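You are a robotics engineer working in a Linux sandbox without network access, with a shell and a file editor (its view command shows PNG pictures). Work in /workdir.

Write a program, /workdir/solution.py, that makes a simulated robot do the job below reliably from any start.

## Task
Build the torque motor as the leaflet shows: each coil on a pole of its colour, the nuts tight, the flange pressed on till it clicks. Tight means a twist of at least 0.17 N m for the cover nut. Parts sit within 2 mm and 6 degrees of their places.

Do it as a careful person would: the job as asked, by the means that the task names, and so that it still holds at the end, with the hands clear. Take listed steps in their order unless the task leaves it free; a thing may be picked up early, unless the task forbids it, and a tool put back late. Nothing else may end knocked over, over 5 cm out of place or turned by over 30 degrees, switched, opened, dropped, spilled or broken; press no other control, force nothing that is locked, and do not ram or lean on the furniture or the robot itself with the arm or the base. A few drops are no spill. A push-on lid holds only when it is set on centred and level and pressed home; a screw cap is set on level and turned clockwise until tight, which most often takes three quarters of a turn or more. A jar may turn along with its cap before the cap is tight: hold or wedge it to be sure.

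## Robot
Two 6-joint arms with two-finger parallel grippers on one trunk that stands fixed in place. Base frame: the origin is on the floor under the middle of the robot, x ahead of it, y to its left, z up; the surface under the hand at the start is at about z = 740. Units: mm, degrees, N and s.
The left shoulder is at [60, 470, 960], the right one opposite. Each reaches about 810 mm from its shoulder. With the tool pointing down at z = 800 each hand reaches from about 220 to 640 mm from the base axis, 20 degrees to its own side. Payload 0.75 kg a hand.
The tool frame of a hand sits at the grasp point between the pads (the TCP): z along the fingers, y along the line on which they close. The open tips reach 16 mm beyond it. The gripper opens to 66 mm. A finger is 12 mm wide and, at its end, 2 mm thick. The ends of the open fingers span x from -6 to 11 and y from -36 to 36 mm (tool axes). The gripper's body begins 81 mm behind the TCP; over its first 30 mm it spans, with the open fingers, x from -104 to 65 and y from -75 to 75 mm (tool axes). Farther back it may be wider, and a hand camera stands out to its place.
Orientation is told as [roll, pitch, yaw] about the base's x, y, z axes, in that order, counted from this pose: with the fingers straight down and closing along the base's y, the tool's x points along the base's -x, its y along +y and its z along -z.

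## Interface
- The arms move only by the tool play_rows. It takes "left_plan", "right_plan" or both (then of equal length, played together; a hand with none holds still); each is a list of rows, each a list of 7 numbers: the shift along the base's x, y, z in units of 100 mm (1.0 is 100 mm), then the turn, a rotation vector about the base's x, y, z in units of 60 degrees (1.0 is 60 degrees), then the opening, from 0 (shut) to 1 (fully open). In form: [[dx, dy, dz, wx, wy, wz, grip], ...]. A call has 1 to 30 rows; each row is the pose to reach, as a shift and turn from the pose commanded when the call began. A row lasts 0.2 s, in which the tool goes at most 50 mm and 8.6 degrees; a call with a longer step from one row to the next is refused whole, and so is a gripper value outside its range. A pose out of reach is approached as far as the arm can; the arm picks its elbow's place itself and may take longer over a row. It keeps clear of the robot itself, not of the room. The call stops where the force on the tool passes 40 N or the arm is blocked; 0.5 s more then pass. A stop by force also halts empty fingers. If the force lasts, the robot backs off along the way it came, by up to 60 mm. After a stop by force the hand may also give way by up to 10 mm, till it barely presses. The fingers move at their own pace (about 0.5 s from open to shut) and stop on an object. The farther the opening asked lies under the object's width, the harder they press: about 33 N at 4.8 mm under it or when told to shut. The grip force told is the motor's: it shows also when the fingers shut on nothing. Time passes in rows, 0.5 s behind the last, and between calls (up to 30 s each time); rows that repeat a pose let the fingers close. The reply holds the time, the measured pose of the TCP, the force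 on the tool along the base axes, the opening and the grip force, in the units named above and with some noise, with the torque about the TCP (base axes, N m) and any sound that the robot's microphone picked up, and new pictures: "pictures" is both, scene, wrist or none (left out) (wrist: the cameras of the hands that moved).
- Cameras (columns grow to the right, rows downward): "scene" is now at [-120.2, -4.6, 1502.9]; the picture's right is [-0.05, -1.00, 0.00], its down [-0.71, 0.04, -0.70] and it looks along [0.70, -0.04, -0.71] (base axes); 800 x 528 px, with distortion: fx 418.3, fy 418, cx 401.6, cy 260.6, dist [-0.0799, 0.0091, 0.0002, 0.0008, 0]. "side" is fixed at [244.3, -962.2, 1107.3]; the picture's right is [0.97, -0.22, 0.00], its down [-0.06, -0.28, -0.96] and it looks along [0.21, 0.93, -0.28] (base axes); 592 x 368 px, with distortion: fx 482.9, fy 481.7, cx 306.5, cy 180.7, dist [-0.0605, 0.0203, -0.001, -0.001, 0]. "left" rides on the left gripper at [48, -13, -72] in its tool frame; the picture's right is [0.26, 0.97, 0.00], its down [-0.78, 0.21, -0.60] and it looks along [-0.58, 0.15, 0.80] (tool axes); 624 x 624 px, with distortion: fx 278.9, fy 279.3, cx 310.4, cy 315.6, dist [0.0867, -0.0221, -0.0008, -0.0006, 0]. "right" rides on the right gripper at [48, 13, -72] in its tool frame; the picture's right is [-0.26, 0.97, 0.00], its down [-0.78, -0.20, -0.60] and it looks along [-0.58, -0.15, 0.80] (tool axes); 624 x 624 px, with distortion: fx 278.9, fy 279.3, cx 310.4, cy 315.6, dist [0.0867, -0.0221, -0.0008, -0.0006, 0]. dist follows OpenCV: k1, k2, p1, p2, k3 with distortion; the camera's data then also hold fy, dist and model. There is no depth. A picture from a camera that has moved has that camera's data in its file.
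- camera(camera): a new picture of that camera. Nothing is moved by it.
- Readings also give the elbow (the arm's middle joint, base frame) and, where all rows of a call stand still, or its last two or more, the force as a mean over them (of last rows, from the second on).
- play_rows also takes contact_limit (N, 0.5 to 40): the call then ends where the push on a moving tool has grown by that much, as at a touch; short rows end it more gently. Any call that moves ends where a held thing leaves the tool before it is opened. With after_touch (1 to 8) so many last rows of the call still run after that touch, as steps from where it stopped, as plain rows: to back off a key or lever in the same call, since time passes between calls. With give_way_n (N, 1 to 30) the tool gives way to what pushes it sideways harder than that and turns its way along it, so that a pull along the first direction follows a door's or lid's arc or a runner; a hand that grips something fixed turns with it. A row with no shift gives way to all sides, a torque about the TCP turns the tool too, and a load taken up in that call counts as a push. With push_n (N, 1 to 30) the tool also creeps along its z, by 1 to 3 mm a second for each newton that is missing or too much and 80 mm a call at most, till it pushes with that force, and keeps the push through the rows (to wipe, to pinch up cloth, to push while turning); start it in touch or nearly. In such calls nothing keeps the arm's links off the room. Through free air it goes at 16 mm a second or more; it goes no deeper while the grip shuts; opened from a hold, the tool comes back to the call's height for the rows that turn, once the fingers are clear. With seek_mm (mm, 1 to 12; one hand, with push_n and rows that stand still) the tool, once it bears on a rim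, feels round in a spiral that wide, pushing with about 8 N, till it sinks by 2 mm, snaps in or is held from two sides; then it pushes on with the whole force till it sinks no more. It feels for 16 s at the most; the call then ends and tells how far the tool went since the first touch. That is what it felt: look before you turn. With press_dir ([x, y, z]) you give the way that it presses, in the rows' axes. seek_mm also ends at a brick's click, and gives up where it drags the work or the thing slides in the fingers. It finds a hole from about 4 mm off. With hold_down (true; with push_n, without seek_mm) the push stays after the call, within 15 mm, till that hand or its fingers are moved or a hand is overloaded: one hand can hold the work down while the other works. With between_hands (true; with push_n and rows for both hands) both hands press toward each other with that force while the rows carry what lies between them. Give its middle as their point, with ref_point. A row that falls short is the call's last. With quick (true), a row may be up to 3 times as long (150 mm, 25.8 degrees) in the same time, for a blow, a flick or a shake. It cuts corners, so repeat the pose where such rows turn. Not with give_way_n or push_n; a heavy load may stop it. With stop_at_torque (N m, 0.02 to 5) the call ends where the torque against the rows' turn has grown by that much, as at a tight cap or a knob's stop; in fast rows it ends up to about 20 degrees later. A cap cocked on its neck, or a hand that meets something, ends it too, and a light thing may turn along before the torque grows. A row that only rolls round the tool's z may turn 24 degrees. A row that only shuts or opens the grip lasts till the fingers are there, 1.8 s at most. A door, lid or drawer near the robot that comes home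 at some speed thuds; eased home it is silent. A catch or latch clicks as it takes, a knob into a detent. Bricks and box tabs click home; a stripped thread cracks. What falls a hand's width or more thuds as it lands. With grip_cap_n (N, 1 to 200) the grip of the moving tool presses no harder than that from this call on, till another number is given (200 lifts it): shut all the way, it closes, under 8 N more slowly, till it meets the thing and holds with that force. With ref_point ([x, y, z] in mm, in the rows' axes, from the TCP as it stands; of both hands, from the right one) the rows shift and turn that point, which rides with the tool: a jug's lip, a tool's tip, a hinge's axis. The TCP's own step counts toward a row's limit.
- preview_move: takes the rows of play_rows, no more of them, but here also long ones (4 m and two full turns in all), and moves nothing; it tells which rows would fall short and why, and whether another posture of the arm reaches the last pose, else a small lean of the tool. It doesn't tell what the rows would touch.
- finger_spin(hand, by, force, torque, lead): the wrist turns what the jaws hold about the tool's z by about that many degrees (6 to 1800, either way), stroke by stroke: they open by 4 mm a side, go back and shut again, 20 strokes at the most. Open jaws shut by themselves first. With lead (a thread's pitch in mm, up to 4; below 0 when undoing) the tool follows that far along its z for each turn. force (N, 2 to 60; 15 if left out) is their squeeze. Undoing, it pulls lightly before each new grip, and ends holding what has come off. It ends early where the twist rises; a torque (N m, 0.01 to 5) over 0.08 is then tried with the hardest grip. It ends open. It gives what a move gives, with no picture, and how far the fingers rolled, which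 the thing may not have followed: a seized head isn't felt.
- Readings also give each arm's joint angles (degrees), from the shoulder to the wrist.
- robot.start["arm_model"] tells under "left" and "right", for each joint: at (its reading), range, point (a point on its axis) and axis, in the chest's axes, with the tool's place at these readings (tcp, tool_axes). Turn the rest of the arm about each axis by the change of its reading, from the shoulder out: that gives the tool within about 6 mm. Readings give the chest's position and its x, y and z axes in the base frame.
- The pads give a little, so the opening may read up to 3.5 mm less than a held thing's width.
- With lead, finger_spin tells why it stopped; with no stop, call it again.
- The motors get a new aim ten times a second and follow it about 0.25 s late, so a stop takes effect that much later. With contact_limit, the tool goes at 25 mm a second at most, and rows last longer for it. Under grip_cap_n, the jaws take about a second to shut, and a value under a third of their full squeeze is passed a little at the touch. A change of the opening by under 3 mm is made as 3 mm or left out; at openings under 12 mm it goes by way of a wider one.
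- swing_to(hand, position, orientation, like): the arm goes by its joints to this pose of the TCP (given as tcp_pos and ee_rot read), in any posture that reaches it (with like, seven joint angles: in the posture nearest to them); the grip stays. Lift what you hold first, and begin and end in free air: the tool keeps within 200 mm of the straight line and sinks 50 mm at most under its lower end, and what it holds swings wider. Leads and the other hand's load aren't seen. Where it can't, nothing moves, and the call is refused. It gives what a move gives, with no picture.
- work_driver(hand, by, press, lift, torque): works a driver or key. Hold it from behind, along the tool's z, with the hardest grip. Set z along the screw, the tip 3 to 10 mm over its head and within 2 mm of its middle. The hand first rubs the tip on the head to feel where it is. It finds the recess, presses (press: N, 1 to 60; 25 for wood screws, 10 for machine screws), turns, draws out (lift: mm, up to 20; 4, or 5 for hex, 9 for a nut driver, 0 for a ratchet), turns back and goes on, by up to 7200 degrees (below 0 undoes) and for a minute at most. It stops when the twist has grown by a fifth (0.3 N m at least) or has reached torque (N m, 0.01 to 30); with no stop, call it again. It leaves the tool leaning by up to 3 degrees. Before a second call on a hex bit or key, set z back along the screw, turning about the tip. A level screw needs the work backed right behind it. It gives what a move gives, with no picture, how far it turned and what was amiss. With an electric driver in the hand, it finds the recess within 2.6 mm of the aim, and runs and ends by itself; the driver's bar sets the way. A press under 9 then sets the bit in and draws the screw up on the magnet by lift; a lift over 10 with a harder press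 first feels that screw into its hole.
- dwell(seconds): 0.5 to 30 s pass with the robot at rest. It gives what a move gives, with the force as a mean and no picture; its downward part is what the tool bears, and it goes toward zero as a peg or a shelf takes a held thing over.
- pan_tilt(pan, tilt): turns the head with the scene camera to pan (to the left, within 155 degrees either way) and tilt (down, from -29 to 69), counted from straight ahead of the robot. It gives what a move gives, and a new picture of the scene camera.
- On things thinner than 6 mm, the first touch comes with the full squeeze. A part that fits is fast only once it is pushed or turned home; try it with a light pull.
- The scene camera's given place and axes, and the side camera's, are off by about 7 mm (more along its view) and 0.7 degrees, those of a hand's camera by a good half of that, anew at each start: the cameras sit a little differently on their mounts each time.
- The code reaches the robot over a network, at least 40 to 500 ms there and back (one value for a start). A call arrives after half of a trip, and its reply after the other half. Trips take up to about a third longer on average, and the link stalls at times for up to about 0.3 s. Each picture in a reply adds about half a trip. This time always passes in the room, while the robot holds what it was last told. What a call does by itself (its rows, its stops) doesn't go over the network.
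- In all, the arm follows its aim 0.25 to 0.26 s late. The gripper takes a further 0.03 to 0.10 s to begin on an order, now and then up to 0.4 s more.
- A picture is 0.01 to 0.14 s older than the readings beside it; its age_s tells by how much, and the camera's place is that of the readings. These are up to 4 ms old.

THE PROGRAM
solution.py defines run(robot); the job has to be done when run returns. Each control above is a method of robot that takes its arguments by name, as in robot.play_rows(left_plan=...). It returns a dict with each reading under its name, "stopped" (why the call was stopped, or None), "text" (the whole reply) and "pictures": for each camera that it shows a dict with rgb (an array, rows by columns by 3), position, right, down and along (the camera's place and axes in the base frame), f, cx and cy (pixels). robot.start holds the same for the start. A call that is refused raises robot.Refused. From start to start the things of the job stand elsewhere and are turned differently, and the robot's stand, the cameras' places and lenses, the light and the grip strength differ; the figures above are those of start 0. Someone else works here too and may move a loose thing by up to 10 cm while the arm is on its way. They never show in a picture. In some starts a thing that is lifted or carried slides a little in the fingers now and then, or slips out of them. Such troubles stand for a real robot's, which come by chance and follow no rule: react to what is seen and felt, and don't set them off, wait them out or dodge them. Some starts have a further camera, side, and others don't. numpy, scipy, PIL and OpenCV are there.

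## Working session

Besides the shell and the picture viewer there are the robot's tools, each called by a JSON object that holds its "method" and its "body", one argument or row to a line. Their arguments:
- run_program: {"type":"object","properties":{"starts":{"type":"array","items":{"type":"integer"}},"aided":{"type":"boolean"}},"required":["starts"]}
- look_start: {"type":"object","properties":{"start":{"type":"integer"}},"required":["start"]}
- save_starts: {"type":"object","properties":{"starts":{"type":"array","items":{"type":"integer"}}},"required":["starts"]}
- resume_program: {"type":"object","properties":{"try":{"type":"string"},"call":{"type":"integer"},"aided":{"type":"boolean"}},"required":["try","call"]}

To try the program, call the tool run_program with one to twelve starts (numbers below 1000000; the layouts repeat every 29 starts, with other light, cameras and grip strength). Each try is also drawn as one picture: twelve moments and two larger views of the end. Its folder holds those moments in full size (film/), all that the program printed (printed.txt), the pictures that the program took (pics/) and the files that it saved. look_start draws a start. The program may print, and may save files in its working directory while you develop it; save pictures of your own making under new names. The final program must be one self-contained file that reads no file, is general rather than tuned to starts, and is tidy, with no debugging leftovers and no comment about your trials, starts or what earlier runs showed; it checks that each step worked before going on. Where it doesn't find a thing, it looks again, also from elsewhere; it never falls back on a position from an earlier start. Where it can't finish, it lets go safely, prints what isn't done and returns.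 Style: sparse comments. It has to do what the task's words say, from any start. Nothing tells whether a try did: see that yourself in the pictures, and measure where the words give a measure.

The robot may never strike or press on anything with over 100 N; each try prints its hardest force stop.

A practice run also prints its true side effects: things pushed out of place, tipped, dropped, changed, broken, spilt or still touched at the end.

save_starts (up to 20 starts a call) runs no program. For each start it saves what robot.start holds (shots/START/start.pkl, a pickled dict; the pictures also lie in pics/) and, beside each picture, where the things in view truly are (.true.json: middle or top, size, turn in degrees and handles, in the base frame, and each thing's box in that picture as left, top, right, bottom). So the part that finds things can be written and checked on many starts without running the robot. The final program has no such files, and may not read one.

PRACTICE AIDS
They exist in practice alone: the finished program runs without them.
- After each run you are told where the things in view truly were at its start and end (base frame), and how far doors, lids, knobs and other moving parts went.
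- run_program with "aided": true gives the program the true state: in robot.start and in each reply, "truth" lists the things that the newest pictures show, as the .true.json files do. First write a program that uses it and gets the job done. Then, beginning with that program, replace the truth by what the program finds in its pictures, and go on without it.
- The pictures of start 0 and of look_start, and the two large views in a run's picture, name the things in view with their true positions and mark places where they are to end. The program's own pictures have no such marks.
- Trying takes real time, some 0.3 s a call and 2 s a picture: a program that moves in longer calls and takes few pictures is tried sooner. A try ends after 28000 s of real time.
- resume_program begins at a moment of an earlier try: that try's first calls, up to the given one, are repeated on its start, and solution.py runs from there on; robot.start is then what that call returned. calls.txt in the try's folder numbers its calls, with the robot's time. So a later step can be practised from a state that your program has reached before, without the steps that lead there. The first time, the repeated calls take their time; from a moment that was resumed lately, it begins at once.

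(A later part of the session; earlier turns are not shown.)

```bash
cd /workdir && cat dev/src/10_arm.py
```

```text
"""Builds the torque motor: coils, bearing, rotor, cover, nuts and flange, in the leaflet's order."""
import itertools
from contextlib import suppress
from dataclasses import dataclass

import cv2
import numpy as np
from scipy.spatial.transform import Rotation

rad, deg, norm = np.radians, np.degrees, np.linalg.norm
EYE = np.eye(3)
UP = EYE[2]
FLAT = np.array([1.0, 1.0, 0.0])
DOWN = np.diag([-1.0, 1.0, -1.0])
TABLE = 740.0


class Trouble(Exception):
    """A step did not work out."""


class Stopped(Trouble):
    """A move ended before its last row."""


class Overload(Stopped):
    """A move ended at the force limit, which the joints' friction alone can trip far out."""


def turn(v):
    return cv2.Rodrigues(np.array(v, float))[0]


def rotvec(R):
    v = np.array([R[2, 1] - R[1, 2], R[0, 2] - R[2, 0], R[1, 0] - R[0, 1]]) / 2
    cosine = (np.trace(R) - 1) / 2
    if cosine < -0.9:
        return Rotation.from_matrix(R).as_rotvec()
    return v * np.arctan2(norm(v), cosine) / (norm(v) + 1e-15)


def wrap(a, period=2 * np.pi):
    return (a + period / 2) % period - period / 2


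def bearing_of(v):
    return np.arctan2(v[1], v[0])


def polar(r, a, z=0.0):
    return np.array([r * np.cos(a), r * np.sin(a), z])


def attitude(heading, lean=0.0):
    """Tool axes with the hand camera facing `heading` and the fingers leaning that way."""
    return turn(UP * heading) @ turn([0, -lean, 0]) @ DOWN


def heading_of(R):
    return bearing_of(np.cross(R[:, 1], UP))


def righting(axis, tilt=0):
    """The smallest turn that leaves `axis` so many degrees from the vertical."""
    v = np.cross(axis, UP)
    return turn(v / (norm(v) + 1e-12) * (np.arctan2(norm(v), axis[2]) - rad(tilt)))


def slant(axis):
    return deg(np.arccos(np.clip(axis[2], -1, 1)))


def between(a, b, share):
    return a[0] + (b[0] - a[0]) * share, turn(rotvec(b[1] @ a[1].T) * share) @ a[1]


# ---------------------------------------------------------------- arms

JOINTS = [0, 1, 3, 4, 5, 6]
FRICTION = rad([0.12, 0.6, 0.35, 0.09, 0.14, 0.15])
FRICTION_PER_MM = rad([0, 0.001, 0, 0, 0, 0])
SAG_PER_MM = rad([0, 0.0027, 0.0012, 0, 0.0013, 0])
YIELD_PER_NMM = rad(1e-3 / np.array([2.0, 2.3, 5.0, 0.6, 2.0, 0.3]))
SCATTER = rad([0.08, 0.16, 0.25, 0.12, 0.2, 0.16])
SUBSETS = [list(s) for n in range(1, 7) for s in itertools.combinations(range(6), n)]
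SHOULDER = np.eye(6)[1]
FULL_OPEN = 66.0
FOREHAND = 200.0
UPPER_ARM, FOREARM = 306.0, 300.0
MOST_STRETCH = 597.0
MOST_STRAIN = 11.7


class Link:
    """The robot with its newest readings."""

    def __init__(self, robot):
        self.robot, self.reading, self.arms = robot, dict(robot.start), []
        self.clicks = 0

    def call(self, name, **arguments):
        try:
            reply = getattr(self.robot, name)(**arguments)
        except self.robot.Refused as refusal:
            for arm in self.arms:
                arm.aim = None
            raise Trouble(f'{name} was refused: {refusal}')
        self.reading.update(reply)
        self.clicks += any(sound in str(reply.get('heard')) for sound in ('click', 'snap'))
        for arm in self.arms:
            arm.update()
            if reply.get('stopped') or any('out of reach' in key for key in reply):
                arm.aim = None
        if reply.get('stopped'):
            raise (Overload if 'force' in reply['stopped'] or 'blocked' in reply['stopped'] else Stopped)(reply['stopped'])
        return reply


class Arm:
    """One arm, steered joint by joint so that friction, sag and encoder offsets are made up for."""

    def __init__(self, link, side):
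        self.link, self.side = link, side
        model = link.reading['arm_model'][side]
        chest = np.array(link.reading['chest position'])
        self.zero = rad(np.array(model['at'])[JOINTS])
        self.limits = rad(np.array(model['range'])[JOINTS])
        self.points = np.array(model['point'])[JOINTS] + chest
        self.axes = np.array(model['axis'])[JOINTS]
        self.axes /= norm(self.axes, axis=1)[:, None]
        self.home = (np.array(model['tcp']) + chest, Rotation.from_matrix(np.array(model['tool_axes']).T).as_matrix())
        self.shoulder = self.points[1]
        self.offsets = np.zeros(6)
        self.sag = np.zeros(6)
        self.load = 0.0
        self.grip = 1.0
        self.aim = None
        self.update()

    def forward(self, q):
        R, t, axes, points = EYE, np.zeros(3), np.empty((6, 3)), np.empty((6, 3))
        for i, (a, p, angle) in enumerate(zip(self.axes, self.points, q - self.zero)):
            axes[i], points[i] = R @ a, R @ p + t
            R = R @ turn(a * angle)
            t = points[i] - R @ p
        P = R @ self.home[0] + t
        return P, R @ self.home[1], np.vstack([np.cross(axes, P - points).T, axes.T])

    def true(self, q):
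        return self.forward(q + self.offsets)

    def inverse(self, P, R, q=None):
        """Joint readings at which the tool is truly at (P, R), or None."""
        if q is None:
            waist = self.outward(P - FOREHAND * R[:, 2])
            q = np.array([waist, 0.4, 1.4, 0, 1.2, wrap(waist - heading_of(R))])
        weights = np.array([1, 1, 1, 1e4, 1e4, 1e4])
        for n in range(30):
            p, r, J = self.true(q)
            e = np.r_[P - p, rotvec(R @ r.T)]
            if norm(e[:3]) < 0.02 and norm(e[3:]) < (1e-4 if n < 15 else 0.03):
                inside = (q > self.limits[:, 0] + rad([3, 3, 14, 3, 3, 3])) & (q < self.limits[:, 1] - rad([3, 0, 3, 3, 3, 3]))
                return q if inside.all() else None
            d = np.linalg.solve(J.T @ (J * weights[:, None]) + 30 * np.eye(6), J.T @ (e * weights))
            q = q + d / max(1.0, np.abs(d).max() / 0.4)
        return None

    def update(self):
        r, side = self.link.reading, self.side
        told = rad(np.array(r[side + '_joint angles'])[JOINTS])
        P, R, J = self.forward(told)
        seen = Rotation.from_euler('xyz', r[side + '_ee_rot'], degrees=True).as_matrix() @ DOWN
        e = np.r_[(r[side + '_tcp_pos'] - P) / 100, rotvec(seen @ R.T), np.zeros(6)]
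        self.q = told + np.linalg.lstsq(np.vstack([J[:3] / 100, J[3:], np.eye(6)]), e, rcond=None)[0]
        self.P, self.R, self.J = self.true(self.q)
        self.opening = r[side + '_opening']
        self.torque = np.array(r[side + '_ft_torque'])

    def outward(self, P):
        return bearing_of(P[:2] - self.shoulder[:2])

    def stretch(self, P, R):
        return norm(P - FOREHAND * R[:, 2] - self.shoulder)

    def elevation(self, P, R):
        """The upper arm's angle above the level."""
        wrist = P - FOREHAND * R[:, 2] - self.shoulder
        cosine = (UPPER_ARM ** 2 + wrist @ wrist - FOREARM ** 2) / (2 * UPPER_ARM * norm(wrist))
        return np.arcsin(wrist[2] / norm(wrist)) + np.arccos(min(cosine, 1))

    def wrist_bend(self, P, R):
        """Degrees between the forearm and the tool."""
        wrist, elevation = P - FOREHAND * R[:, 2], self.elevation(P, R)
        elbow = self.shoulder + UPPER_ARM * polar(np.cos(elevation), self.outward(wrist), np.sin(elevation))
        return deg(np.arccos(np.clip((wrist - elbow) @ R[:, 2] / FOREARM, -1, 1)))

    def shoulder_room(self, P, R):
        """Degrees by which the shoulder could still sink."""
        return deg(self.limits[1, 1] - self.zero[1] + self.offsets[1] + self.elevation(P, R) - self.elevation(*self.home))

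    def strain(self, P, R, load):
        """Gravity's torque on the shoulder in N m; near MOST_STRAIN the shoulder can hardly lift."""
        wrist, tool = (norm((point - self.shoulder)[:2]) for point in (P - FOREHAND * R[:, 2], P))
        return (8.27 * UPPER_ARM * np.cos(self.elevation(P, R)) + 8.65 * wrist + (5.2 + load) * tool) / 1000

    def softness(self):
        """Millimetres by which the tool gives way to each newton from below."""
        return YIELD_PER_NMM[1] * self.J[2, 1] ** 2

    def raised(self, P, R, floor):
        """The point P lifted to the height `floor` and drawn in as far as the arm's length needs."""
        wrist = np.r_[P[:2], max(P[2], floor)] - FOREHAND * R[:, 2] - self.shoulder
        wrist[:2] *= min(1.0, np.sqrt(MOST_STRETCH ** 2 - wrist[2] ** 2) / norm(wrist[:2]))
        return wrist + FOREHAND * R[:, 2] + self.shoulder

    def order(self, q, way=0.0, push=0.0):
        """The pose to ask for, so that joints turning the given ways come to q and press down with `push`."""
        lever = -self.forward(q)[2][2]
        lead = way * (FRICTION + FRICTION_PER_MM * lever)
        return self.forward(q + lead - self.sag + lever * (YIELD_PER_NMM * (push - self.load) - SAG_PER_MM))[:2]

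    def resync(self):
        """Gives an absolute aim, as the aim is not known at the start or after a stop."""
        P, R = self.order(self.q)
        angles = Rotation.from_matrix(R @ DOWN).as_euler('xyz', degrees=True)
        self.link.call('swing_to', hand=self.side, position=P.tolist(), orientation=angles.tolist(),
                       like=np.insert(deg(self.q), 2, 0.0).tolist())
        self.aim = P, R
        return self.aim

    def play(self, aims, opening=None, pictures='none', **options):
        """Sets the opening, then plays the poses as rows."""
        last = self.aim or self.resync()
        steps = [last] if opening is not None or not aims else []
        if opening is not None:
            self.grip = float(np.clip(opening / FULL_OPEN, 0, 1))
        for aim in aims:
            n = int(max(norm(aim[0] - last[0]) / 44, deg(norm(rotvec(aim[1] @ last[1].T))) / 8.2)) + 1
            steps += [between(last, aim, (k + 1) / n) for k in range(n)]
            last = aim
        for i in range(0, len(steps), 30):
            (P0, R0), part = self.aim or self.resync(), steps[i:i + 30]
            rows = [[*np.round(np.r_[(P - P0) / 100, deg(rotvec(R @ R0.T)) / 60], 7).tolist(), self.grip] for P, R in part]
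            self.aim = part[-1]
            self.link.call('play_rows', **{self.side + '_plan': rows}, pictures=pictures, **options)

    def follow(self, path, learn=True, slower=1, **options):
        """Runs through joint targets, each joint aimed ahead by its friction."""
        start, last, aims = self.q, self.q, []
        for q in path:
            way = np.where(np.abs(q - last) > rad(0.02), np.sign(q - last), 0)
            climb = rad(max(0.35, 3 * (MOST_STRAIN - self.strain(*self.true(last)[:2], self.load))))
            rows = slower * max(1, int(np.ceil((last[1] - q[1]) / climb)))
            aims += [self.order(step, way) for step in np.linspace(last, q, rows + 1)[1:]]
            last = q
        self.play(aims, **options)
        if learn and np.abs(self.q - last).max() < rad(1.5):
            miss = np.clip(self.q - last, -rad(0.6), rad(0.6))
            if self.strain(self.P, self.R, self.load) > MOST_STRAIN - 0.5:
                miss[1] = min(miss[1], 0)
            self.sag += miss * np.where((way == 0) | (np.abs(self.q - start) < rad(0.04)), 0.08, 0.15)

    def persist(self, plan, **options):
        """Follows a planned path, and after an overload once more and slowly."""
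        try:
            self.follow(self.eased(plan()), **options)
        except Overload:
            self.follow(self.eased(plan()), slower=3, **options)

    def line(self, waypoints, speed):
        """Joint targets along straight lines through true poses, `speed` mm a row."""
        path, q, last = [], self.q, (self.P, self.R)
        for pose in waypoints:
            n = int(max(norm(pose[0] - last[0]) / speed, deg(norm(rotvec(pose[1] @ last[1].T))) / 7.6)) + 1
            for k in range(n):
                q = self.inverse(*between(last, pose, (k + 1) / n), q)
                if q is None:
                    raise Trouble(f'the {self.side} arm cannot reach {np.round(pose[0])}')
                path.append(q)
            last = pose
        return path

    def eased(self, path):
        before = path[-2] if len(path) > 1 else self.q
        long = norm(self.true(path[-1])[0] - self.true(before)[0]) > 12
        return path[:-1] + [0.75 * path[-1] + 0.25 * before] * int(long) + path[-1:]

    def go(self, P, R, speed=25.0, **options):
        self.persist(lambda: self.line([(P, R)], speed), **options)

    def lift(self, height, speed=10.0):
        P, R = self.raised(self.P, self.R, self.P[2] + height), self.R
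        for _ in range(4):
            if self.P[2] < P[2] - 0.35 * height:
                self.go(P, R, speed)

    def route(self, P, R, floor):
        """Up to the height `floor`, over to (P, R) joint by joint, and down."""
        path = self.line([(self.raised(self.P, self.R, floor), self.R)], 25) if self.P[2] < floor - 8 else []
        first, end = path[-1] if path else self.q, self.inverse(P, R)
        above = self.inverse(self.raised(P, R, floor), R, end)
        if end is None or above is None:
            raise Trouble(f'the {self.side} arm cannot reach {np.round(P)}')
        n = int(max(np.abs(above - first).max() / rad(7), norm(self.true(above)[0] - self.true(first)[0]) / 36)) + 1
        for q in np.linspace(first, above, n + 1)[1:]:
            p, r, _ = self.true(q)
            higher = self.inverse(self.raised(p, r, floor), r, q) if p[2] < floor - 8 else q
            path.append(q if higher is None else higher)
        if P[2] < floor:
            path += list(np.linspace(above, end, int((floor - P[2]) / 18) + 2)[1:])
        return path

    def travel(self, P, R, floor, **options):
        self.persist(lambda: self.route(P, R, floor), **options)

    def jacobian(self, tip):
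        return np.vstack([self.J[:3] + np.cross(self.J[3:].T, self.R @ tip).T, self.J[3:]])

    def nudge(self, tip, depth, shift=np.zeros(3), spin=0.0):
        """Moves the tool point `tip` by `depth` with the shoulder alone, and by `shift` and `spin` without the elbow."""
        J, joints = self.jacobian(tip), np.eye(6)[[0, 1, 3, 4, 5]]
        weights = np.diag([1, 1, 1, 25, 25, 60])
        d = np.linalg.lstsq(weights @ J @ joints.T, weights @ np.r_[shift, 0, 0, spin], rcond=None)[0] @ joints
        q = self.q + d - SHOULDER * depth / J[2, 1]
        with suppress(Overload):
            self.follow([(self.q + q) / 2] * int(norm(shift) > 3) + [q], learn=False)

    def settle(self, P, R, tip, side=0.5, height=1.5, tilt=0.8, spin=3.0, tries=12, along=UP):
        """Nudges as few joints as needed until the tool point `tip` is where it is in the pose (P, R)."""
        weights = np.diag(1 / np.array([side, side, height, rad(tilt), rad(tilt), rad(spin)]))
        weights[:2, 2] = -along[:2] / along[2] / side
        for attempt in range(tries + 1):
            e = weights @ np.r_[P + R @ tip - self.P - self.R @ tip, rotvec(R @ self.R.T)]
            off = max(norm(e[:2]), abs(e[2]), norm(e[3:5]), abs(e[5]))
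            if off < max(1, 2 * attempt / tries) or attempt == tries:
                return off
            J, options = weights @ self.jacobian(tip), []
            for s in SUBSETS:
                d = np.linalg.solve(J[:, s].T @ J[:, s] + 200 * np.eye(len(s)), J[:, s].T @ e)
                risk = np.minimum((J[:, s] ** 2).sum(0) * SCATTER[s] ** 2, 2.0).sum()
                options.append((norm(e - J[:, s] @ d) ** 2 + 0.15 * risk, s, d))
            _, s, d = min(options, key=lambda o: o[0])
            with suppress(Overload):
                self.follow([self.q + d @ np.eye(6)[s]])
```

```bash
cd /workdir && cat dev/src/20_vision.py dev/src/25_parts.py
```

```text
# ---------------------------------------------------------------- pictures and shapes

def sample(image, uv):
    flat = np.ascontiguousarray(uv, np.float32).reshape(-1, 2)
    padded = np.resize(flat, (len(flat) // 1000 + 1, 1000, 2))
    values = cv2.remap(image, padded, None, cv2.INTER_LINEAR, borderMode=cv2.BORDER_CONSTANT)
    return values.reshape(-1, *image.shape[2:])[:len(flat)].reshape(*uv.shape[:-1], *image.shape[2:])


def grid(*axes):
    return np.stack(np.meshgrid(*axes, indexing='ij'), -1).reshape(-1, len(axes))


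def circle(r, z, n=24):
    a = (np.arange(n) + 0.5) * 2 * np.pi / n
    return np.c_[r * np.cos(a), r * np.sin(a), np.full(n, z)]


def span(reach, step):
    return np.arange(-int(reach / step), int(reach / step) + 1) * float(step)


def grain_of(lab):
    """Per pixel, the direction of its edge as a doubled angle, with a length of up to 1."""
    gx, gy = (cv2.Sobel(lab, -1, dx, 1 - dx, scale=1 / 8) for dx in (1, 0))
    xx, yy, xy = (cv2.GaussianBlur((a * b).sum(2), (0, 0), 0.8) for a, b in ((gx, gx), (gy, gy), (gx, gy)))
    return np.dstack([xx - yy, 2 * xy]) / (xx + yy + 6)[..., None]


class Picture:
    """A camera picture with its lens, its pose (R, t) and the pixels that nothing of the robot hides."""

    def __init__(self, data):
        self.focal = np.array([data['f'], data.get('fy', data['f'])])
        self.centre = np.array([data['cx'], data['cy']])
        self.lens = np.array(data.get('dist', np.zeros(5)), float)
        self.R = Rotation.from_matrix(np.array([data['right'], data['down'], data['along']]).T).as_matrix()
        self.t = np.array(data['position'], float)
        self.lab = cv2.GaussianBlur(cv2.cvtColor(np.asarray(data['rgb'], np.float32) / 255, cv2.COLOR_RGB2Lab), (0, 0), 0.7)
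        self.free = np.pad(np.ones(np.array(self.lab.shape[:2]) - 8, np.float32), 4)
        self.grain = grain_of(self.lab)
        self.blurred = {0: self.grain}

    def distort(self, x):
        k1, k2, p1, p2, k3 = self.lens
        a, b = x[..., 0], x[..., 1]
        r2 = np.minimum(a * a + b * b, 3.0)
        gain = 1 + r2 * (k1 + r2 * (k2 + r2 * k3))
        bent = [a * gain + 2 * p1 * a * b + p2 * (r2 + 2 * a * a), b * gain + p1 * (r2 + 2 * b * b) + 2 * p2 * a * b]
        return np.stack(bent, -1) * self.focal + self.centre

    def project(self, P):
        X = (P - self.t) @ self.R
        return self.distort(X[..., :2] / np.maximum(X[..., 2:], 1.0))

    def blank(self, P):
        """Takes the outline of these points out of what may be looked at."""
        mask = np.zeros(self.free.shape, np.uint8)
        pixels = self.project(P[(P - self.t) @ self.R[:, 2] > 12]).round().astype(np.int32)
        cv2.fillConvexPoly(mask, cv2.convexHull(pixels), 1)
        self.free[cv2.dilate(mask, np.ones((9, 9))) > 0] = 0

    def shown(self, P):
        uv = self.project(P)
        return sample(self.lab, uv)[sample(self.free, uv) > 0.99]

    def tints(self, P):
        """The colours at these points with the brightness taken out."""
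        lab = self.shown(P)
        return 70 * lab[:, 1:] / (lab[:, :1] + 16)

    def colour(self, P):
        """The name of the colour that most of these points have."""
        lab = self.shown(P)
        if len(lab) < 4:
            return None
        light, a, b = np.median(lab, 0)
        if np.hypot(a, b) < 16:
            return 'dark' if light < 55 else 'pale'
        return ['green', 'blue', 'red', 'orange', 'yellow', 'green'][np.digitize(deg(np.arctan2(b, a)), [-140, -30, 53, 80, 116])]

    def outline(self, P, T):
        """Pixels and unit normals of edge points P with tangents T."""
        uv = self.project(P)
        d = self.project(P + 0.1 * T) - uv
        return uv, d[..., ::-1] * [1, -1] / (norm(d, axis=-1, keepdims=True) + 1e-9)

    def agreement(self, uv, normals, blur=0):
        """Per point, how well the picture's edges run the expected way: 1 along, 0 no edge, -1 across."""
        if blur not in self.blurred:
            self.blurred[blur] = cv2.GaussianBlur(self.grain, (0, 0), blur)
        x, y = normals[..., 0], normals[..., 1]
        grain = sample(self.blurred[blur], uv)
        return (grain[..., 0] * (x * x - y * y) + grain[..., 1] * 2 * x * y) * sample(self.free, uv)

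    def edges(self, uv, normals, reach):
        """Shift along each normal to the best colour edge, and that edge's strength."""
        steps = np.arange(-reach - 1, reach + 1.01, 0.5)
        across = uv[:, None] + steps[:, None] * normals[:, None]
        along = normals[:, None, ::-1] * [1, -1]
        profile = sum(sample(self.lab, across + k * along) for k in (-1, 0, 1)) / 3
        slope, steps = norm(profile[:, 2:] - profile[:, :-2], axis=2), steps[1:-1]
        peak = (slope[:, 1:-1] >= slope[:, :-2]) & (slope[:, 1:-1] > slope[:, 2:])
        merit = peak * np.sqrt(slope[:, 1:-1]) * np.exp(-0.5 * (steps[1:-1] / reach) ** 2)
        k, i = merit.argmax(1) + 1, np.arange(len(uv))
        a, b, c = slope[i, k - 1], slope[i, k], slope[i, k + 1]
        return steps[k] + 0.5 * np.clip(0.5 * (a - c) / np.minimum(a - 2 * b + c, -1e-6), -1, 1), b * peak.any(1)


def hidden(P, eye, solids):
    """Which points lie behind upright cylinders (x, y, radius, bottom, top)."""
    x, y, r, z0, z1 = np.reshape(solids, (-1, 5)).T
    d = eye - P
    ox, oy, dz = P[:, :1] - x, P[:, 1:2] - y, np.where(np.abs(d[:, 2:]) < 1e-6, 1e-6, d[:, 2:])
    a, b = (d[:, :2] ** 2).sum(1, keepdims=True) + 1e-9, ox * d[:, :1] + oy * d[:, 1:2]
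    root = np.sqrt(np.maximum(b * b - a * (ox * ox + oy * oy - (r - 0.15) ** 2), 0))
    za, zb = (z0 + 0.15 - P[:, 2:]) / dz, (z1 - 0.15 - P[:, 2:]) / dz
    near = np.maximum(np.maximum((-b - root) / a, np.minimum(za, zb)), 0)
    return (np.minimum(np.minimum((-b + root) / a, np.maximum(za, zb)), 1) > near).any(1)


class Shape:
    """Upright cylinders (x, y, radius, bottom, top) and the circles (x, y, radius, height) that show on them."""

    def __init__(self, solids=(), circles=(), spacing=2.5, masks=()):
        self.solids, self.circles, self.spacing = list(solids), list(circles), spacing
        self.masks = self.solids + list(masks)

    def points(self, eye):
        """Edge points seen from `eye`, with their tangents."""
        P, T = [], []
        for x, y, r, z in self.circles:
            rim = circle(1, 0, int(np.clip(2 * np.pi * r / self.spacing, 8, 120)))
            P.append(r * rim + [x, y, z])
            T.append(np.cross(UP, rim))
        for x, y, r, z0, z1 in self.solids:
            d = eye[:2] - [x, y]
            heights = np.arange(z0 + 2, z1 - 1.5, self.spacing)
            for sign in (-1, 1) if norm(d) > 1.2 * r else ():
                P.append(polar(r, bearing_of(d) + sign * np.arccos(r / norm(d))) + [x, y, 0] + heights[:, None] * UP)
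                T.append(np.tile(UP, (len(heights), 1)))
        P, T = np.vstack(P), np.vstack(T)
        seen = ~hidden(P, eye, self.masks)
        return P[seen], T[seen]


def placed(picture, shape, R, t):
    P, T = shape.points((picture.t - t) @ R)
    return P @ R.T + t, T @ R.T


def search(picture, shape, R, t, shifts, blur=0):
    """How well the shape's edges show with it shifted by each of `shifts`."""
    P, T = placed(picture, shape, R, t)
    uv, normals = picture.outline(P, T)
    scores = [picture.agreement(picture.project(P + part[:, None]), normals, blur).mean(1)
              for part in np.array_split(shifts, len(shifts) * len(P) // 40000 + 1)]
    return np.concatenate(scores)


class Fit:
    """A shape's pose refined on the picture's edges; `doubt` is the prior spread (mm, degrees) along `axes`."""

    def __init__(self, picture, shape, R, t, doubt, axes=EYE, reaches=(4, 3, 2, 2), pivot=(0, 0, 0)):
        basis = np.kron(np.eye(2), axes) * np.r_[doubt[:3], rad(doubt[3:])]
        total = np.zeros(6)
        self.R, self.t, self.support, self.count, self.in_view = R, t, 0.0, 0, 0.0
        self.information = np.zeros((6, 6))
        for reach in reaches:
            P, T = placed(picture, shape, self.R, self.t)
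            uv, normals = picture.outline(P, T)
            free = sample(picture.free, uv) > 0.99
            if free.sum() < 12:
                self.support = 0.0
                return
            P, uv, normals = P[free], uv[free], normals[free]
            shift, strength = picture.edges(uv, normals, reach)
            middle = self.t + self.R @ pivot
            moves = np.stack([((picture.project(P + 0.05 * e) - uv) * normals).sum(1) / 0.05 for e in EYE], 1)
            J = np.c_[moves, np.cross(P - middle, moves)]
            A, step = J @ basis, np.zeros(6)
            for _ in range(5):
                miss = shift - A @ step
                weight = np.clip(strength / 4 - 0.4, 0, 1) / (1 + (miss / (reach / 4)) ** 2) ** 2 / (reach / 4) ** 2
                step = np.linalg.solve(A.T @ (A * weight[:, None]) + np.eye(6), A.T @ (weight * shift) - total)
            total += step
            move = basis @ step
            self.R = turn(move[3:]) @ self.R
            self.t = middle + move[:3] - self.R @ pivot
            self.support = np.mean((np.abs(miss) < np.maximum(0.8, 0.15 * norm(moves, axis=1))) & (strength > 2.5))
            self.count, self.in_view = len(P), free.mean()
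            self.information = J.T @ (J * weight[:, None])


def peaks(score, xs, ys, least, most):
    i, j = np.nonzero((score == cv2.dilate(score, np.ones((9, 9)))) & (score > least))
    return [np.array([xs[i[k]], ys[j[k]], TABLE]) for k in np.argsort(-score[i, j])[:most]]


def blots(picture, middle, reach):
    """Places on the table around `middle` whose colour is not the table's."""
    xs, ys = (x + span(reach, 3) for x in middle[:2])
    uv = picture.project(grid(xs, ys, [TABLE + 14])).reshape(len(xs), len(ys), 2)
    tint, free = sample(picture.lab, uv)[..., 1:], sample(picture.free, uv) > 0.99
    odd = np.minimum(norm(tint - np.median(tint[free], 0), axis=2), 30) * free
    return peaks(cv2.GaussianBlur(odd, (0, 0), 2.5) - cv2.GaussianBlur(odd, (0, 0), 7), xs, ys, 5, 30)


def round_things(picture, height, radii, middle, reach, cell, most):
    """Places on the table around `middle` where level circles of these radii show at this height, best first."""
    xs, ys = (x + span(reach, cell) for x in middle[:2])
    uv = picture.project(grid(xs, ys, [TABLE + height])).reshape(len(xs), len(ys), 2)
    grain = grain_of(sample(picture.lab, uv)) * cv2.erode(sample(picture.free, uv), np.ones((3, 3)))[..., None]
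    x, y = np.meshgrid(*[span(max(radii) + 3 * cell, cell)] * 2)
    ring = sum(np.exp(-0.5 * ((np.hypot(x, y) - r) / (0.8 * cell)) ** 2) for r in radii)
    waves = [ring * wave(2 * np.arctan2(y, x)) / ring.sum() for wave in (np.cos, np.sin)]
    score = sum(cv2.filter2D(grain[..., k], -1, waves[k], borderType=cv2.BORDER_CONSTANT) for k in (0, 1))
    return peaks(score, xs, ys, 0.3, most)


# ---------------------------------------------------------------- the parts

def rings(*sizes, at=(0, 0)):
    return [(at[0], at[1], *size) for size in sizes]


def on_table(xy):
    return np.array([xy[0], xy[1], TABLE])


POLES = [polar(46, k * np.pi / 3) for k in range(6)]
STUDS = [polar(70, np.pi / 2 + k * 2 * np.pi / 3) for k in range(3)]
CENTRE = np.zeros(3)


@dataclass(eq=False)
class Kind:
    """A kind of part. Heights count from its foot; `gates` and `seat` from the table."""
    name: str
    shape: Shape
    face: tuple     # height and radii of the circles seen from above
    tints: list     # radius, height and possible colours of rings on it
    body: list      # radius, bottom and top of the cylinders that it fills
    width: float    # between the pads
    grip: float     # height at which it is gripped
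    gates: tuple    # heights of its foot where it meets something that it slides onto
    seat: float     # height of its foot where the sliding ends
    top: tuple      # radius and height at which the fingertips can press it down
    weight: float = 0.3
    slide: float = 0.0  # the last of the way, which it slides by itself
    falls: tuple = ()   # tilts at which it can lie after a fall

    @property
    def radius(self):
        return max(r for r, _, _ in self.body)

    @property
    def height(self):
        return max(top for _, _, top in self.body)

    @property
    def opaque(self):
        """The body without the cover's clear plate."""
        return [cylinder for cylinder in self.body if cylinder[0] < 80]

    def rest(self, axis):
        """The nearest tilt at which it stays on the table."""
        return min((0, *self.falls), key=lambda tilt: abs(tilt - slant(axis)))

    def propped(self, axis):
        """The height of its foot above the table when it rests with its axis that way."""
        return max(r * norm(axis[:2]) - z * axis[2] for r, *ends in self.body for z in ends)

    def solids(self, t, margin=0.0):
        return [(t[0], t[1], r + margin, t[2] + z0, t[2] + z1) for r, z0, z1 in self.body]


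COIL_SHAPE = Shape(rings((14.5, 2, 22)), rings((15, 23.5), (8.12, 23.05), (15, 0.4), *[(14.6, z) for z in (3.15, 7.75, 16.25, 21)]),
                   1.8, rings((14.85, 21.8, 22.7)))
COLOURS = {'red': ('red',), 'yellow': ('yellow', 'orange'), 'blue': ('blue',)}
COILS = [Kind(colour + ' coil', COIL_SHAPE, (23.5, (15, 8.15)), [(10.5, 23.5, shades), (13, 23.5, shades)], [(15, 0, 24)],
              width=30, grip=15, gates=(41,), seat=16, top=(10, 24), slide=12, falls=(90,)) for colour, shades in COLOURS.items()]
BEARING = Kind('ball bearing', Shape((), rings((15.9, 9.1), (13.25, 10), (9.1, 10), (6.45, 8.85)), 1.5),
               (9.5, (15.9, 13.25, 9.1, 6.45)), [(11.2, 10, ('red', 'orange')), (4, 5, ('green', 'dark', 'pale'))], [(16, 0, 10)],
               width=32, grip=8, gates=(65.5,), seat=44, top=(10, 10))
ROTOR = Kind('magnet rotor', Shape((), rings((58, 7.65), (55.4, 7.7), (31.3, 7.7), (20, 35.7), (11, 42.5)), 2.5,
                                   rings((21, 8, 35), (12, 35, 42))),
             (7.7, (58, 55.4, 31.3)), [(45, 7.7, ('dark', 'pale'))], [(58, 0, 8), (21, 8, 36), (12, 36, 43)],
             width=42, grip=22, gates=(65.5, 55.5), seat=44, top=(14, 36), weight=2.4)
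COVER = Kind('motor cover', Shape(rings((27.9, 6, 19)), rings((82, 5.3), (27.9, 5.9), (27.9, 19.5), (21.8, 19.5))),
             (19.5, (27.9, 21.8)), [(25, 19.5, ('dark', 'pale'))], [(82, 0, 6), (28, 6, 20)],
             width=56, grip=14, gates=(80, 73), seat=56, top=(23.5, 20), weight=1.0)
BRASS = ('yellow', 'orange', 'pale')
NUT = Kind('cover nut', Shape(rings((12.1, 8.2, 18.2), (7.45, 0, 8.2)), rings((12.1, 18.2), (3.15, 18.3), (12.1, 8.2), (7.45, 0.2), (3.2, 0)), 1.2),
           (18.2, (12.1, 3.15)), [(6, 18.2, BRASS), (9.5, 18.2, BRASS)], [(7.5, 0, 8.2), (12.5, 8.2, 18.4)],
           width=25, grip=13, gates=(73,), seat=67.5, top=(6, 18.3), falls=(58.6, 90, 180))
FLANGE = Kind('output flange', Shape(rings((27, 0, 14.1)), rings((27, 14.1), (27, 6.7), (27, 0.5)), 2),
              (14.1, (27,)), [(r, 14.1, ('red', 'orange', 'yellow')) for r in (8, 24)], [(27, 0, 15)],
              width=54, grip=9, gates=(86.5,), seat=82, top=(7, 14.2), weight=0.8)
COVER_HOLES = Shape((), [(*stud[:2], 3.45, 4.9) for stud in STUDS], 1.2, rings((28, 6, 20)))
NUT_TIGHT, NUT_PITCH = 61.3, 1.0


@dataclass(eq=False)
class Part:
    """A part on the table with its grip over t; one that has fallen lies `tilt` degrees from upright, toward `yaw`."""
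    kind: Kind
    t: np.ndarray
    yaw: float = 0.0
    tilt: float = 0.0

    @classmethod
    def posed(cls, kind, R, foot):
        tilt = kind.rest(R[:, 2])
        return cls(kind, on_table(foot + kind.grip * R[:, 2]), bearing_of(R[:, 2 if tilt % 180 else 0]), tilt)

    def follow(self, picture, fit):
        """Takes its pose from a fit; False if that does not tell the cover's yaw."""
        twist = cover_yaw(picture, fit) if self.kind is COVER else 0.0
        seen = Part.posed(self.kind, fit.R @ turn(UP * (twist or 0.0)), fit.t)
        self.t, self.yaw, self.tilt = seen.t, seen.yaw, seen.tilt
        return twist is not None

    def pose(self):
        R = turn(UP * self.yaw) @ turn([0, rad(self.tilt), 0])
        return R, self.t - self.kind.grip * R[:, 2] * FLAT + self.kind.propped(R[:, 2]) * UP


def refine(picture, shape, R, near, shifts, swivel=0.01):
    """The fit of a shape at the best of the shifts from a place."""
    best = near + shifts[search(picture, shape, R, near, shifts).argmax()]
    return Fit(picture, shape, R, best, [2, 2, 3, 0.6, 0.6, swivel], pivot=UP * 12)


def locate(picture, part, reach):
    """The fit of a part near its place; its `rise` tells how far over the table that is."""
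    (R, t), shifts = part.pose(), grid(span(reach, 1), span(reach, 1), [-3, 0, 3] if reach > 5 else [0])
    fit = refine(picture, part.kind.shape, R, t, shifts, 8 if part.tilt % 180 else 0.01)
    fit.rise = fit.t[2] - t[2]
    fit.merit = fit.support * fit.in_view - abs(fit.rise) / 40
    return fit


def stands_free(picture, kind, fit):
    """Whether a fit is very good or has the table around it; drawings on the leaflet fail both."""
    tints = picture.tints(Part.posed(kind, fit.R, fit.t).t + circle(kind.radius + 8, 0, 48))
    return fit.support > 0.78 or np.sum(norm(tints - np.median(picture.hand.table_tints, 0), axis=1) < 5) > len(tints) / 4


def fallen(picture, kind, places, least):
    """The fit of a part that lies fallen near one of these places, or None."""
    guesses, shifts = [], grid(span(8, 2), span(8, 2), [0])
    for near, tilt in itertools.product(places, kind.falls):
        for yaw in rad(np.arange(0, 360, 12 if tilt % 180 else 360)):
            scores = search(picture, kind.shape, *Part(kind, near, yaw, tilt).pose(), shifts, blur=1)
            guesses.append((scores.max(), Part(kind, near + shifts[scores.argmax()], yaw, tilt)))
    fits = [locate(picture, part, 2) for _, part in sorted(guesses, key=lambda g: -g[0])[:20]]
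    fits = [fit for fit in fits if fit.merit > least and stands_free(picture, kind, fit)]
    return max(fits, key=lambda fit: fit.merit, default=None)


def looks_like(picture, kind, fit, least):
    return fit.support > least and all(picture.colour(fit.t + circle(r, z) @ fit.R.T) in shades for r, z, shades in kind.tints)


def scan(picture, middle, reach):
    """The parts that a picture shows on the table around `middle`."""
    found, parts = [], []
    for kinds, most in ((COILS, 10), ([NUT], 8), ([BEARING], 3), ([FLANGE], 3), ([ROTOR], 2), ([COVER], 2)):
        for t in round_things(picture, *kinds[0].face, middle, reach, 1.5, most):
            fit = locate(picture, Part(kinds[0], t), 3)
            if fit.in_view > 0.55 and stands_free(picture, kinds[0], fit):
                found += [(fit.support, Part(kind, on_table(fit.t))) for kind in kinds if looks_like(picture, kind, fit, 0.6)]
    for _, part in sorted(found, key=lambda f: -f[0]):
        if not any(overlap(part, other) for other in parts):
            parts.append(part)
    return parts


def overlap(a, b):
    return norm(a.t - b.t) < 0.8 * (a.kind.radius + b.kind.radius)


def cover_yaw(picture, fit, reach=60):
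    """By how much the holes show the cover turned from its fit, or None if they don't show clearly."""
    yaws = rad(span(reach, 0.25))
    scores = np.array([search(picture, COVER_HOLES, fit.R @ turn(UP * yaw), fit.t, CENTRE[None])[0] for yaw in yaws])
    best = yaws[scores.argmax()]
    rival = scores[np.abs(wrap(yaws - best, rad(120))) > rad(5)].max()
    return best if scores.max() > max(0.14, 1.7 * rival) else None
```

```bash
cd /workdir && cat dev/src/30_hand.py dev/src/40_motor.py
```

```text
# ---------------------------------------------------------------- hand cameras

class Fingers:
    """The two fingers in tool axes; y counts outward from the pad."""
    LINES = np.array([[(8.84, 3.68, 13.19), (17.01, 20.84, -26.86)], [(4.09, 0.04, 16.58), (0.84, 0.12, 16.37)],
                      [(-2.79, 0.34, 13.03), (-24.72, 6.47, -47.27)]])
    WEDGE = np.array([(7.7, 0, 16.8), (-2, 0, 16.8), (7.9, 2.4, 16.8), (-2, 2.4, 16.8), (-27.3, 7.2, -54.3), (19.5, 5.7, -39),
                      (19.8, 26.7, -40.5), (-22, 26.7, -40.5)])
    KNUCKLE = np.array([(19.5, 5.7, -39), (19.8, 26.7, -40.5), (28.8, 5.7, -49), (26, 50, -47), (26, 90, -70), (-30, 90, -75),
                        (-18.6, 7.4, -59), (-27.3, 7.2, -54.3), (-25, 10, -85), (19.7, 28, -59.5)])

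    def __init__(self, opening):
        self.opening = opening

    def both(self, P):
        return [(P + [0, self.opening / 2, 0]) * [1, sign, 1] for sign in (-1, 1)]

    def points(self, eye):
        P, T = [], []
        for sign, lines in zip((-1, 1), self.both(self.LINES)):
            for (a, b), n, way in zip(lines, (24, 6, 24), (-1, 1, 1)):
                P.append(np.linspace(a, b, n))
                T.append(np.tile((b - a) / norm(b - a) * sign * way, (n, 1)))
        return np.vstack(P), np.vstack(T)

    def blank(self, picture):
        """Takes the fingers out of a picture whose pose is given in tool axes."""
        for corners in self.both(self.WEDGE) + self.both(self.KNUCKLE):
            pairs = np.array(list(itertools.combinations(corners, 2)))
            picture.blank(np.linspace(pairs[:, 0], pairs[:, 1], 12).reshape(-1, 3))

    def hull(self):
        """Points on the fingers, their carriages, the camera and the gripper's body."""
        edges = [np.linspace(self.WEDGE[a], self.WEDGE[b], 12) for a, b in ((0, 5), (1, 4), (2, 6), (3, 7))]
        faces = [(edges[a] + edges[b]) / 2 for a, b in ((0, 1), (2, 3), (0, 2))]
        carriage = grid([24], [6, 13, 20, 27], [-46, -54, -62, -70])
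        camera = [(x, y, z) for x, z in ((43, -75), (55, -66), (65, -79)) for y in span(24, 8)]
        body = [grid([30], span(75, 7.5), [-81]), grid([-30, 0], span(75, 25), [-81]), grid([-104, -70], span(22, 22), [-81])]
        return np.vstack(self.both(np.vstack(edges + faces + [carriage])) + [camera] + body)


def find_mount(data, side, opening):
    """The hand camera's pose in tool axes, measured on the fingers' outline, and how well that fitted."""
    s = 1 if side == 'left' else -1
    picture, fingers = Picture(data), Fingers(opening)
    picture.R = Rotation.from_matrix([[0.256 * s, -0.7758, -0.5767], [0.9667, 0.2055 * s, 0.1528 * s],
                                      [0, -0.5966, 0.8025]]).as_matrix()
    picture.t = np.array([48.3, -12.8 * s, -72.5])
    P, T = fingers.points(picture.t)
    normals, shifts = picture.outline(P, T)[1], grid(*[span(12, 1)] * 3)
    shade = np.minimum(cv2.GaussianBlur(picture.lab[..., 0], (0, 0), 1.5), 45)
    contrast = np.concatenate([(sample(shade, uv - 3 * normals) - sample(shade, uv + 3 * normals)).mean(1)
                               for uv in (picture.project(P + part[:, None]) for part in np.split(shifts, 25))])
    fit = Fit(picture, fingers, EYE, shifts[contrast.argmax()], [3, 3, 3, 0.25, 0.25, 0.25], pivot=picture.t)
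    return fit.R.T @ picture.R, (picture.t - fit.t) @ fit.R, fit.support


GRIP_POINT = np.array([2.5, 0.0, 11.0])
STAND_FRONT, STAND_TOP = 215.0, 780.0


def gripping(point, R):
    return point - R @ GRIP_POINT, R


def lean_effort(lean):
    return abs(deg(lean)) / 6 + max(0, abs(deg(lean)) - 28) ** 2 / 40


def clearance(P, solids):
    """The least distance from points to upright cylinders."""
    x, y, r, z0, z1 = np.reshape(solids, (-1, 5)).T
    out, over = np.hypot(P[:, :1] - x, P[:, 1:2] - y) - r, P[:, 2:] - z1
    return (np.hypot(np.maximum(out, 0), np.maximum(over, 0)) + np.minimum(np.maximum(out, over), 0)).min(initial=99)


class Hand(Arm):
    """An arm with its camera and the part that it holds, whose pose (R, t) is kept in tool axes."""

    def __init__(self, link, side):
        super().__init__(link, side)
        self.mount = self.kind = self.held = self.origin = None
        self.table_tints = []
        self.measure_mount(link.reading['pictures'][side])

    def measure_mount(self, data):
        R, t, support = find_mount(data, self.side, self.opening)
        if self.mount is None or support > self.mount_support:
            self.mount, self.mount_support = (R, t), support

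    def look(self):
        self.play([], pictures='wrist')
        picture = Picture(self.link.reading['pictures'][self.side])
        picture.R, picture.t = self.mount
        Fingers(self.opening).blank(picture)
        picture.R, picture.t = self.R @ self.mount[0], self.P + self.R @ self.mount[1]
        picture.hand, picture.q, picture.tool = self, self.q, (self.P, self.R)
        return picture

    def efforts(self, point, opening, solids, lean, headings, rise, load=0.0, back=np.inf):
        """For each heading, how awkward it is to grip at `point` and to lift by `rise`; inf where it can't be done.

        The leaflet leans away from the line x = `back`.
        """
        hull, costs = Fingers(opening).hull(), np.full(len(headings), np.inf)
        solids = np.array([s for s in solids if np.hypot(*(point[:2] - s[:2])) < 170 + s[2]])
        for i, heading in enumerate(headings):
            swing = abs(wrap(heading - self.outward(point)))
            if swing > rad(126):
                continue
            P, R = gripping(point, attitude(heading, lean))
            stretch = max(self.stretch(P, R), self.stretch(P + rise * UP, R))
            if 215 < stretch < MOST_STRETCH and self.shoulder_room(P, R) > 1.2:
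                body = hull @ R.T + P
                to_leaflet = back + 0.45 * (body[:, 2] - TABLE) - body[:, 0]
                to_stand = np.maximum(body[:, 0] - STAND_FRONT, body[:, 2] - STAND_TOP)
                room = min(clearance(body, solids), to_leaflet.min(), to_stand.min())
                if room > 0.5:
                    spare = MOST_STRAIN - self.strain(P, R, load)
                    costs[i] = (lean_effort(lean) + swing + 25 / min(room, 10) + max(0, stretch - 565) / 6
                                + 4 * max(0, 1.4 - spare) + 25 * max(0, 0.4 - spare)
                                + 3 * max(0, 5 - self.shoulder_room(P, R)) + max(0, 30 - self.wrist_bend(P, R)) / 3)
        return costs

    def reaches(self, point, R):
        """Whether it gets there from above without straightening or winding up its wrist."""
        postures = (self.inverse(*self.above(gripping(point, R), rise)) for rise in (0, 45))
        return all(q is not None and q[4] > rad(12) and abs(q[3]) < rad(110) and abs(q[5]) < rad(165) for q in postures)

    def above(self, pose, rise):
        return self.raised(*pose, pose[0][2] + rise), pose[1]

    def foot(self):
        return self.P + self.R @ self.held[1]

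    def carrying(self, point, R):
        """The pose near the attitude R in which the held part would rest on a level at `point`."""
        axis = self.held[0][:, 2]
        R = righting(R @ axis, self.kind.rest(R @ axis)) @ R
        return point + self.kind.propped(R @ axis) * UP - self.kind.grip * (R @ axis) * FLAT - R @ self.held[1], R

    def measure_held(self, picture):
        """Measures how the part sits between the fingers, and takes it out of the picture."""
        kind, R, t = self.kind, self.R @ self.held[0], self.foot()
        if not self.holds():
            raise Trouble(f'the {kind.name} is lost')
        shifts = grid(span(9, 1), [0], span(9, 1)) @ self.R.T
        t = t + shifts[search(picture, kind.shape, R, t, shifts).argmax()]
        fit = Fit(picture, kind.shape, R, t, [1.5, 0.7, 1.5, 1.5, 3, 0.01], axes=self.R, pivot=UP * kind.grip)
        if fit.support < 0.4:
            raise Trouble(f'the {kind.name} does not sit well in the fingers')
        tilt = rotvec(fit.R @ R.T)
        doubt = rad(1.2 if kind.radius < 20 else 0.3)
        twist = kind is COVER and cover_yaw(picture, fit, 8) or 0.0
        self.held = self.R.T @ turn(tilt * max(0, 1 - doubt / (norm(tilt) + 1e-9))) @ R @ turn(UP * twist), (fit.t - self.P) @ self.R
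        for r, bottom, top in kind.opaque:
            picture.blank(fit.t + np.vstack([circle(r + 1, bottom, 48), circle(r + 1, top, 48)]) @ fit.R.T)
        return fit

    def holds(self):
        return self.kind is not None and abs(self.opening - self.kind.width + 1) < 3.5

    def let_go(self):
        opening = max(self.opening + 6, 35)
        self.play([self.order(self.q)] if self.aim else [])
        self.kind, self.held, self.load = None, None, 0.0
        self.play([], opening)


# ---------------------------------------------------------------- the motor and the arms' calibration

def stator_body():
    body = rings((82, 0, 16), (9, 16, 44), (6, 44, 65.5))
    for pole in POLES:
        body += rings((8, 16, 41), at=pole)
    for stud in STUDS:
        body += rings((5.5, 16, 56), (3, 56, 73), at=stud)
    return body


def stator_outline(poles):
    solids = rings((9, 16, 43.7), (6, 43.7, 64.9))
    circles = rings((81.8, 15.95), (81.8, 2), (9, 43.7), (6, 64.9))
    for pole in POLES if poles else ():
        solids += rings((7.95, 16, 40.5), at=pole)
        circles += rings((19.55, 16), (7.95, 40.5), at=pole)
    for stud in STUDS:
        solids += rings((5.4, 16, 55.5), (3, 55.5, 72), at=stud)
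        circles += rings((5.4, 55.5), (2, 73.1), at=stud)
    return solids, circles


class Calibration:
    """Finds each arm's encoder offsets, and the stator's places (x, y, yaw), from what the hand cameras saw."""

    def __init__(self, hands):
        self.hands, self.sightings, self.places = hands, [], []

    def add(self, picture, fit, of_stator):
        spread = np.linalg.inv(fit.information + 1e-6 * np.eye(6)) * 4 + np.diag(np.r_[[0.7] * 3, rad([0.15] * 3)] ** 2)
        rows = list(range(6)) if of_stator else [2, 3, 4]
        weights = np.linalg.cholesky(np.linalg.inv(spread[np.ix_(rows, rows)])).T @ np.eye(6)[rows]
        P, R = picture.tool
        self.sightings.append((picture.hand, picture.q, R.T @ fit.R, (fit.t - P) @ R, weights,
                               len(self.places) - 1 if of_stator else None))

    def solve(self):
        for _ in range(3):
            x = np.concatenate([hand.offsets for hand in self.hands] + self.places)
            prior = np.r_[np.full(12, 1 / rad(1.6)), np.zeros(len(x) - 12)]
            A, b = [np.diag(prior + 1e-4)], [-prior * x]
            for hand, q, R_seen, t_seen, weights, index in self.sightings:
                P, R, J = hand.true(q)
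                place = np.zeros(3) if index is None else self.places[index]
                tilt = righting((R @ R_seen)[:, 2]).T if index is None else R @ R_seen @ turn(-UP * place[2])
                miss = weights @ np.r_[P + R @ t_seen - on_table(place), rotvec(tilt)]
                D, first = np.zeros((6, len(x))), 6 * self.hands.index(hand)
                D[:, first:first + 6] = np.vstack([J[:3] + np.cross(J[3:].T, R @ t_seen).T, J[3:]])
                if index is not None:
                    D[[0, 1, 5], 12 + 3 * index + np.arange(3)] = -1
                trust = 1 / np.sqrt(1 + miss @ miss / 30)
                A.append(trust * weights @ D)
                b.append(-trust * miss)
            x = x + np.linalg.lstsq(np.vstack(A), np.concatenate(b), rcond=None)[0]
            for k, hand in enumerate(self.hands):
                hand.offsets = x[6 * k:6 * k + 6]
            self.places = list(x[12:].reshape(-1, 3))
        for hand in self.hands:
            hand.update()


class Motor:
    """The stator, where it stands, and the parts that sit on it as (kind, foot in its own axes)."""

    def __init__(self, calibration):
        self.calibration, self.fitted = calibration, []
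        self.votes = np.zeros((len(POLES), len(COLOURS)))

    @property
    def t(self):
        return on_table(self.calibration.places[-1])

    @property
    def yaw(self):
        return self.calibration.places[-1][2]

    def at(self, point):
        return self.t + turn(UP * self.yaw) @ point

    def solids(self, but=None):
        own = stator_body() + [solid for kind, foot in self.fitted if foot is not but for solid in kind.solids(foot)]
        return [(*self.at([x, y, 0])[:2], r, TABLE + z0, TABLE + z1) for x, y, r, z0, z1 in own]

    def has(self, kind):
        return sum(k is kind for k, _ in self.fitted)

    def shape(self, masks=(), but=None):
        """The edges that show well on the motor as far as it is built."""
        (solids, circles), masks = stator_outline(poles=not self.has(ROTOR)), rings((81.8, 0, 16)) + list(masks)
        showing = [COVER, NUT] if self.has(COVER) else [ROTOR] if self.has(ROTOR) else COILS + [BEARING]
        for kind, foot in self.fitted:
            if foot is not but:
                masks += [(*foot[:2], r - 0.6, foot[2] + z0, foot[2] + z1 - 1) for r, z0, z1 in kind.opaque]
            if foot is not but and kind in showing:
                solids += [(*foot[:2], r, foot[2] + z0, foot[2] + z1) for _, _, r, z0, z1 in kind.shape.solids]
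                circles += [(*foot[:2], r, foot[2] + z) for _, _, r, z in kind.shape.circles]
        return Shape(solids, circles, 3, masks)

    def find(self, picture, near, reach, cell=1.5):
        """The best fit of the motor within `reach` of a place, or None; its outline repeats every third of a turn."""
        shape, shifts, fits = self.shape(), grid(span(6, 3), span(6, 3), [0]), []
        yaws = rad(np.arange(-60, 60, 4)) + (self.yaw if self.calibration.places else 0)
        for t in round_things(picture, 16, (81.8,), near, reach + 90, cell, 3):
            base = Fit(picture, Shape((), rings((81.8, 16), (81.8, 2)), 3, rings((81.8, 0, 16))), EYE, t, [6, 6, 6, 2, 2, 0.01],
                       reaches=(6, 4, 3))
            guesses = []
            for R in (base.R @ turn(UP * yaw) for yaw in yaws):
                scores = search(picture, shape, R, base.t, shifts, blur=2)
                guesses.append((scores.max(), R, base.t + shifts[scores.argmax()]))
            fits += [Fit(picture, shape, R, t, [4, 4, 4, 2, 2, 2], reaches=(8, 6, 4, 3, 2, 2))
                     for _, R, t in sorted(guesses, key=lambda g: -g[0])[:5]]
        fit = max(fits, key=lambda fit: fit.support * fit.in_view, default=None)
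        return fit if fit and fit.support > (0.4 if self.has(COVER) else 0.48) else None

    def sight(self, picture, masks=()):
        """The motor's fit close to its known place, which holds unless the picture clearly tells otherwise."""
        shape, R, t = self.shape(masks), turn(UP * self.yaw), self.t
        known = Fit(picture, shape, R, t, [0.7, 0.7, 0.7, 0.25, 0.25, 0.4], pivot=UP * 40)
        for shifts, blur in ((grid(span(6, 2), span(6, 2), span(4, 2)), 2), (grid(*[span(2, 1)] * 3), 0)):
            t = t + shifts[search(picture, shape, R, t, shifts, blur).argmax()]
        found = Fit(picture, shape, R, t, [1.5, 1.5, 1.5, 0.5, 0.5, 0.7], pivot=UP * 40)
        fit = found if found.count > 100 and found.support > known.support else known
        if fit.count > 60 and fit.support < 0.3:
            raise Trouble('the motor is not where it was')
        return fit

    def note(self, picture, fit, leeway):
        """Learns from a fit; if it is off by more than `leeway`, the motor has moved."""
        if not self.calibration.places or norm((fit.t - self.t)[:2]) + 60 * abs(wrap(bearing_of(fit.R[:, 0]) - self.yaw)) > leeway:
            self.calibration.places.append(np.r_[fit.t[:2], bearing_of(fit.R[:, 0])])
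        self.calibration.add(picture, fit, True)
        self.calibration.solve()

    def read_colours(self, picture, fit):
        for votes, pole in zip(self.votes, POLES):
            P = pole + circle(16.5, 16.2)
            P = P[~hidden(P, (picture.t - fit.t) @ fit.R, self.shape().masks)]
            colour = picture.colour(fit.t + P @ fit.R.T)
            votes += [colour in shades for shades in COLOURS.values()]

    def free_seats(self, kind):
        if kind in COILS:
            seats = [pole for pole, votes in zip(POLES, self.votes) if COILS[votes.argmax()] is kind]
        else:
            seats = STUDS if kind is NUT else [CENTRE]
        return [seat for seat in seats if not any(k is kind and norm((foot - seat)[:2]) < 5 for k, foot in self.fitted)]
```

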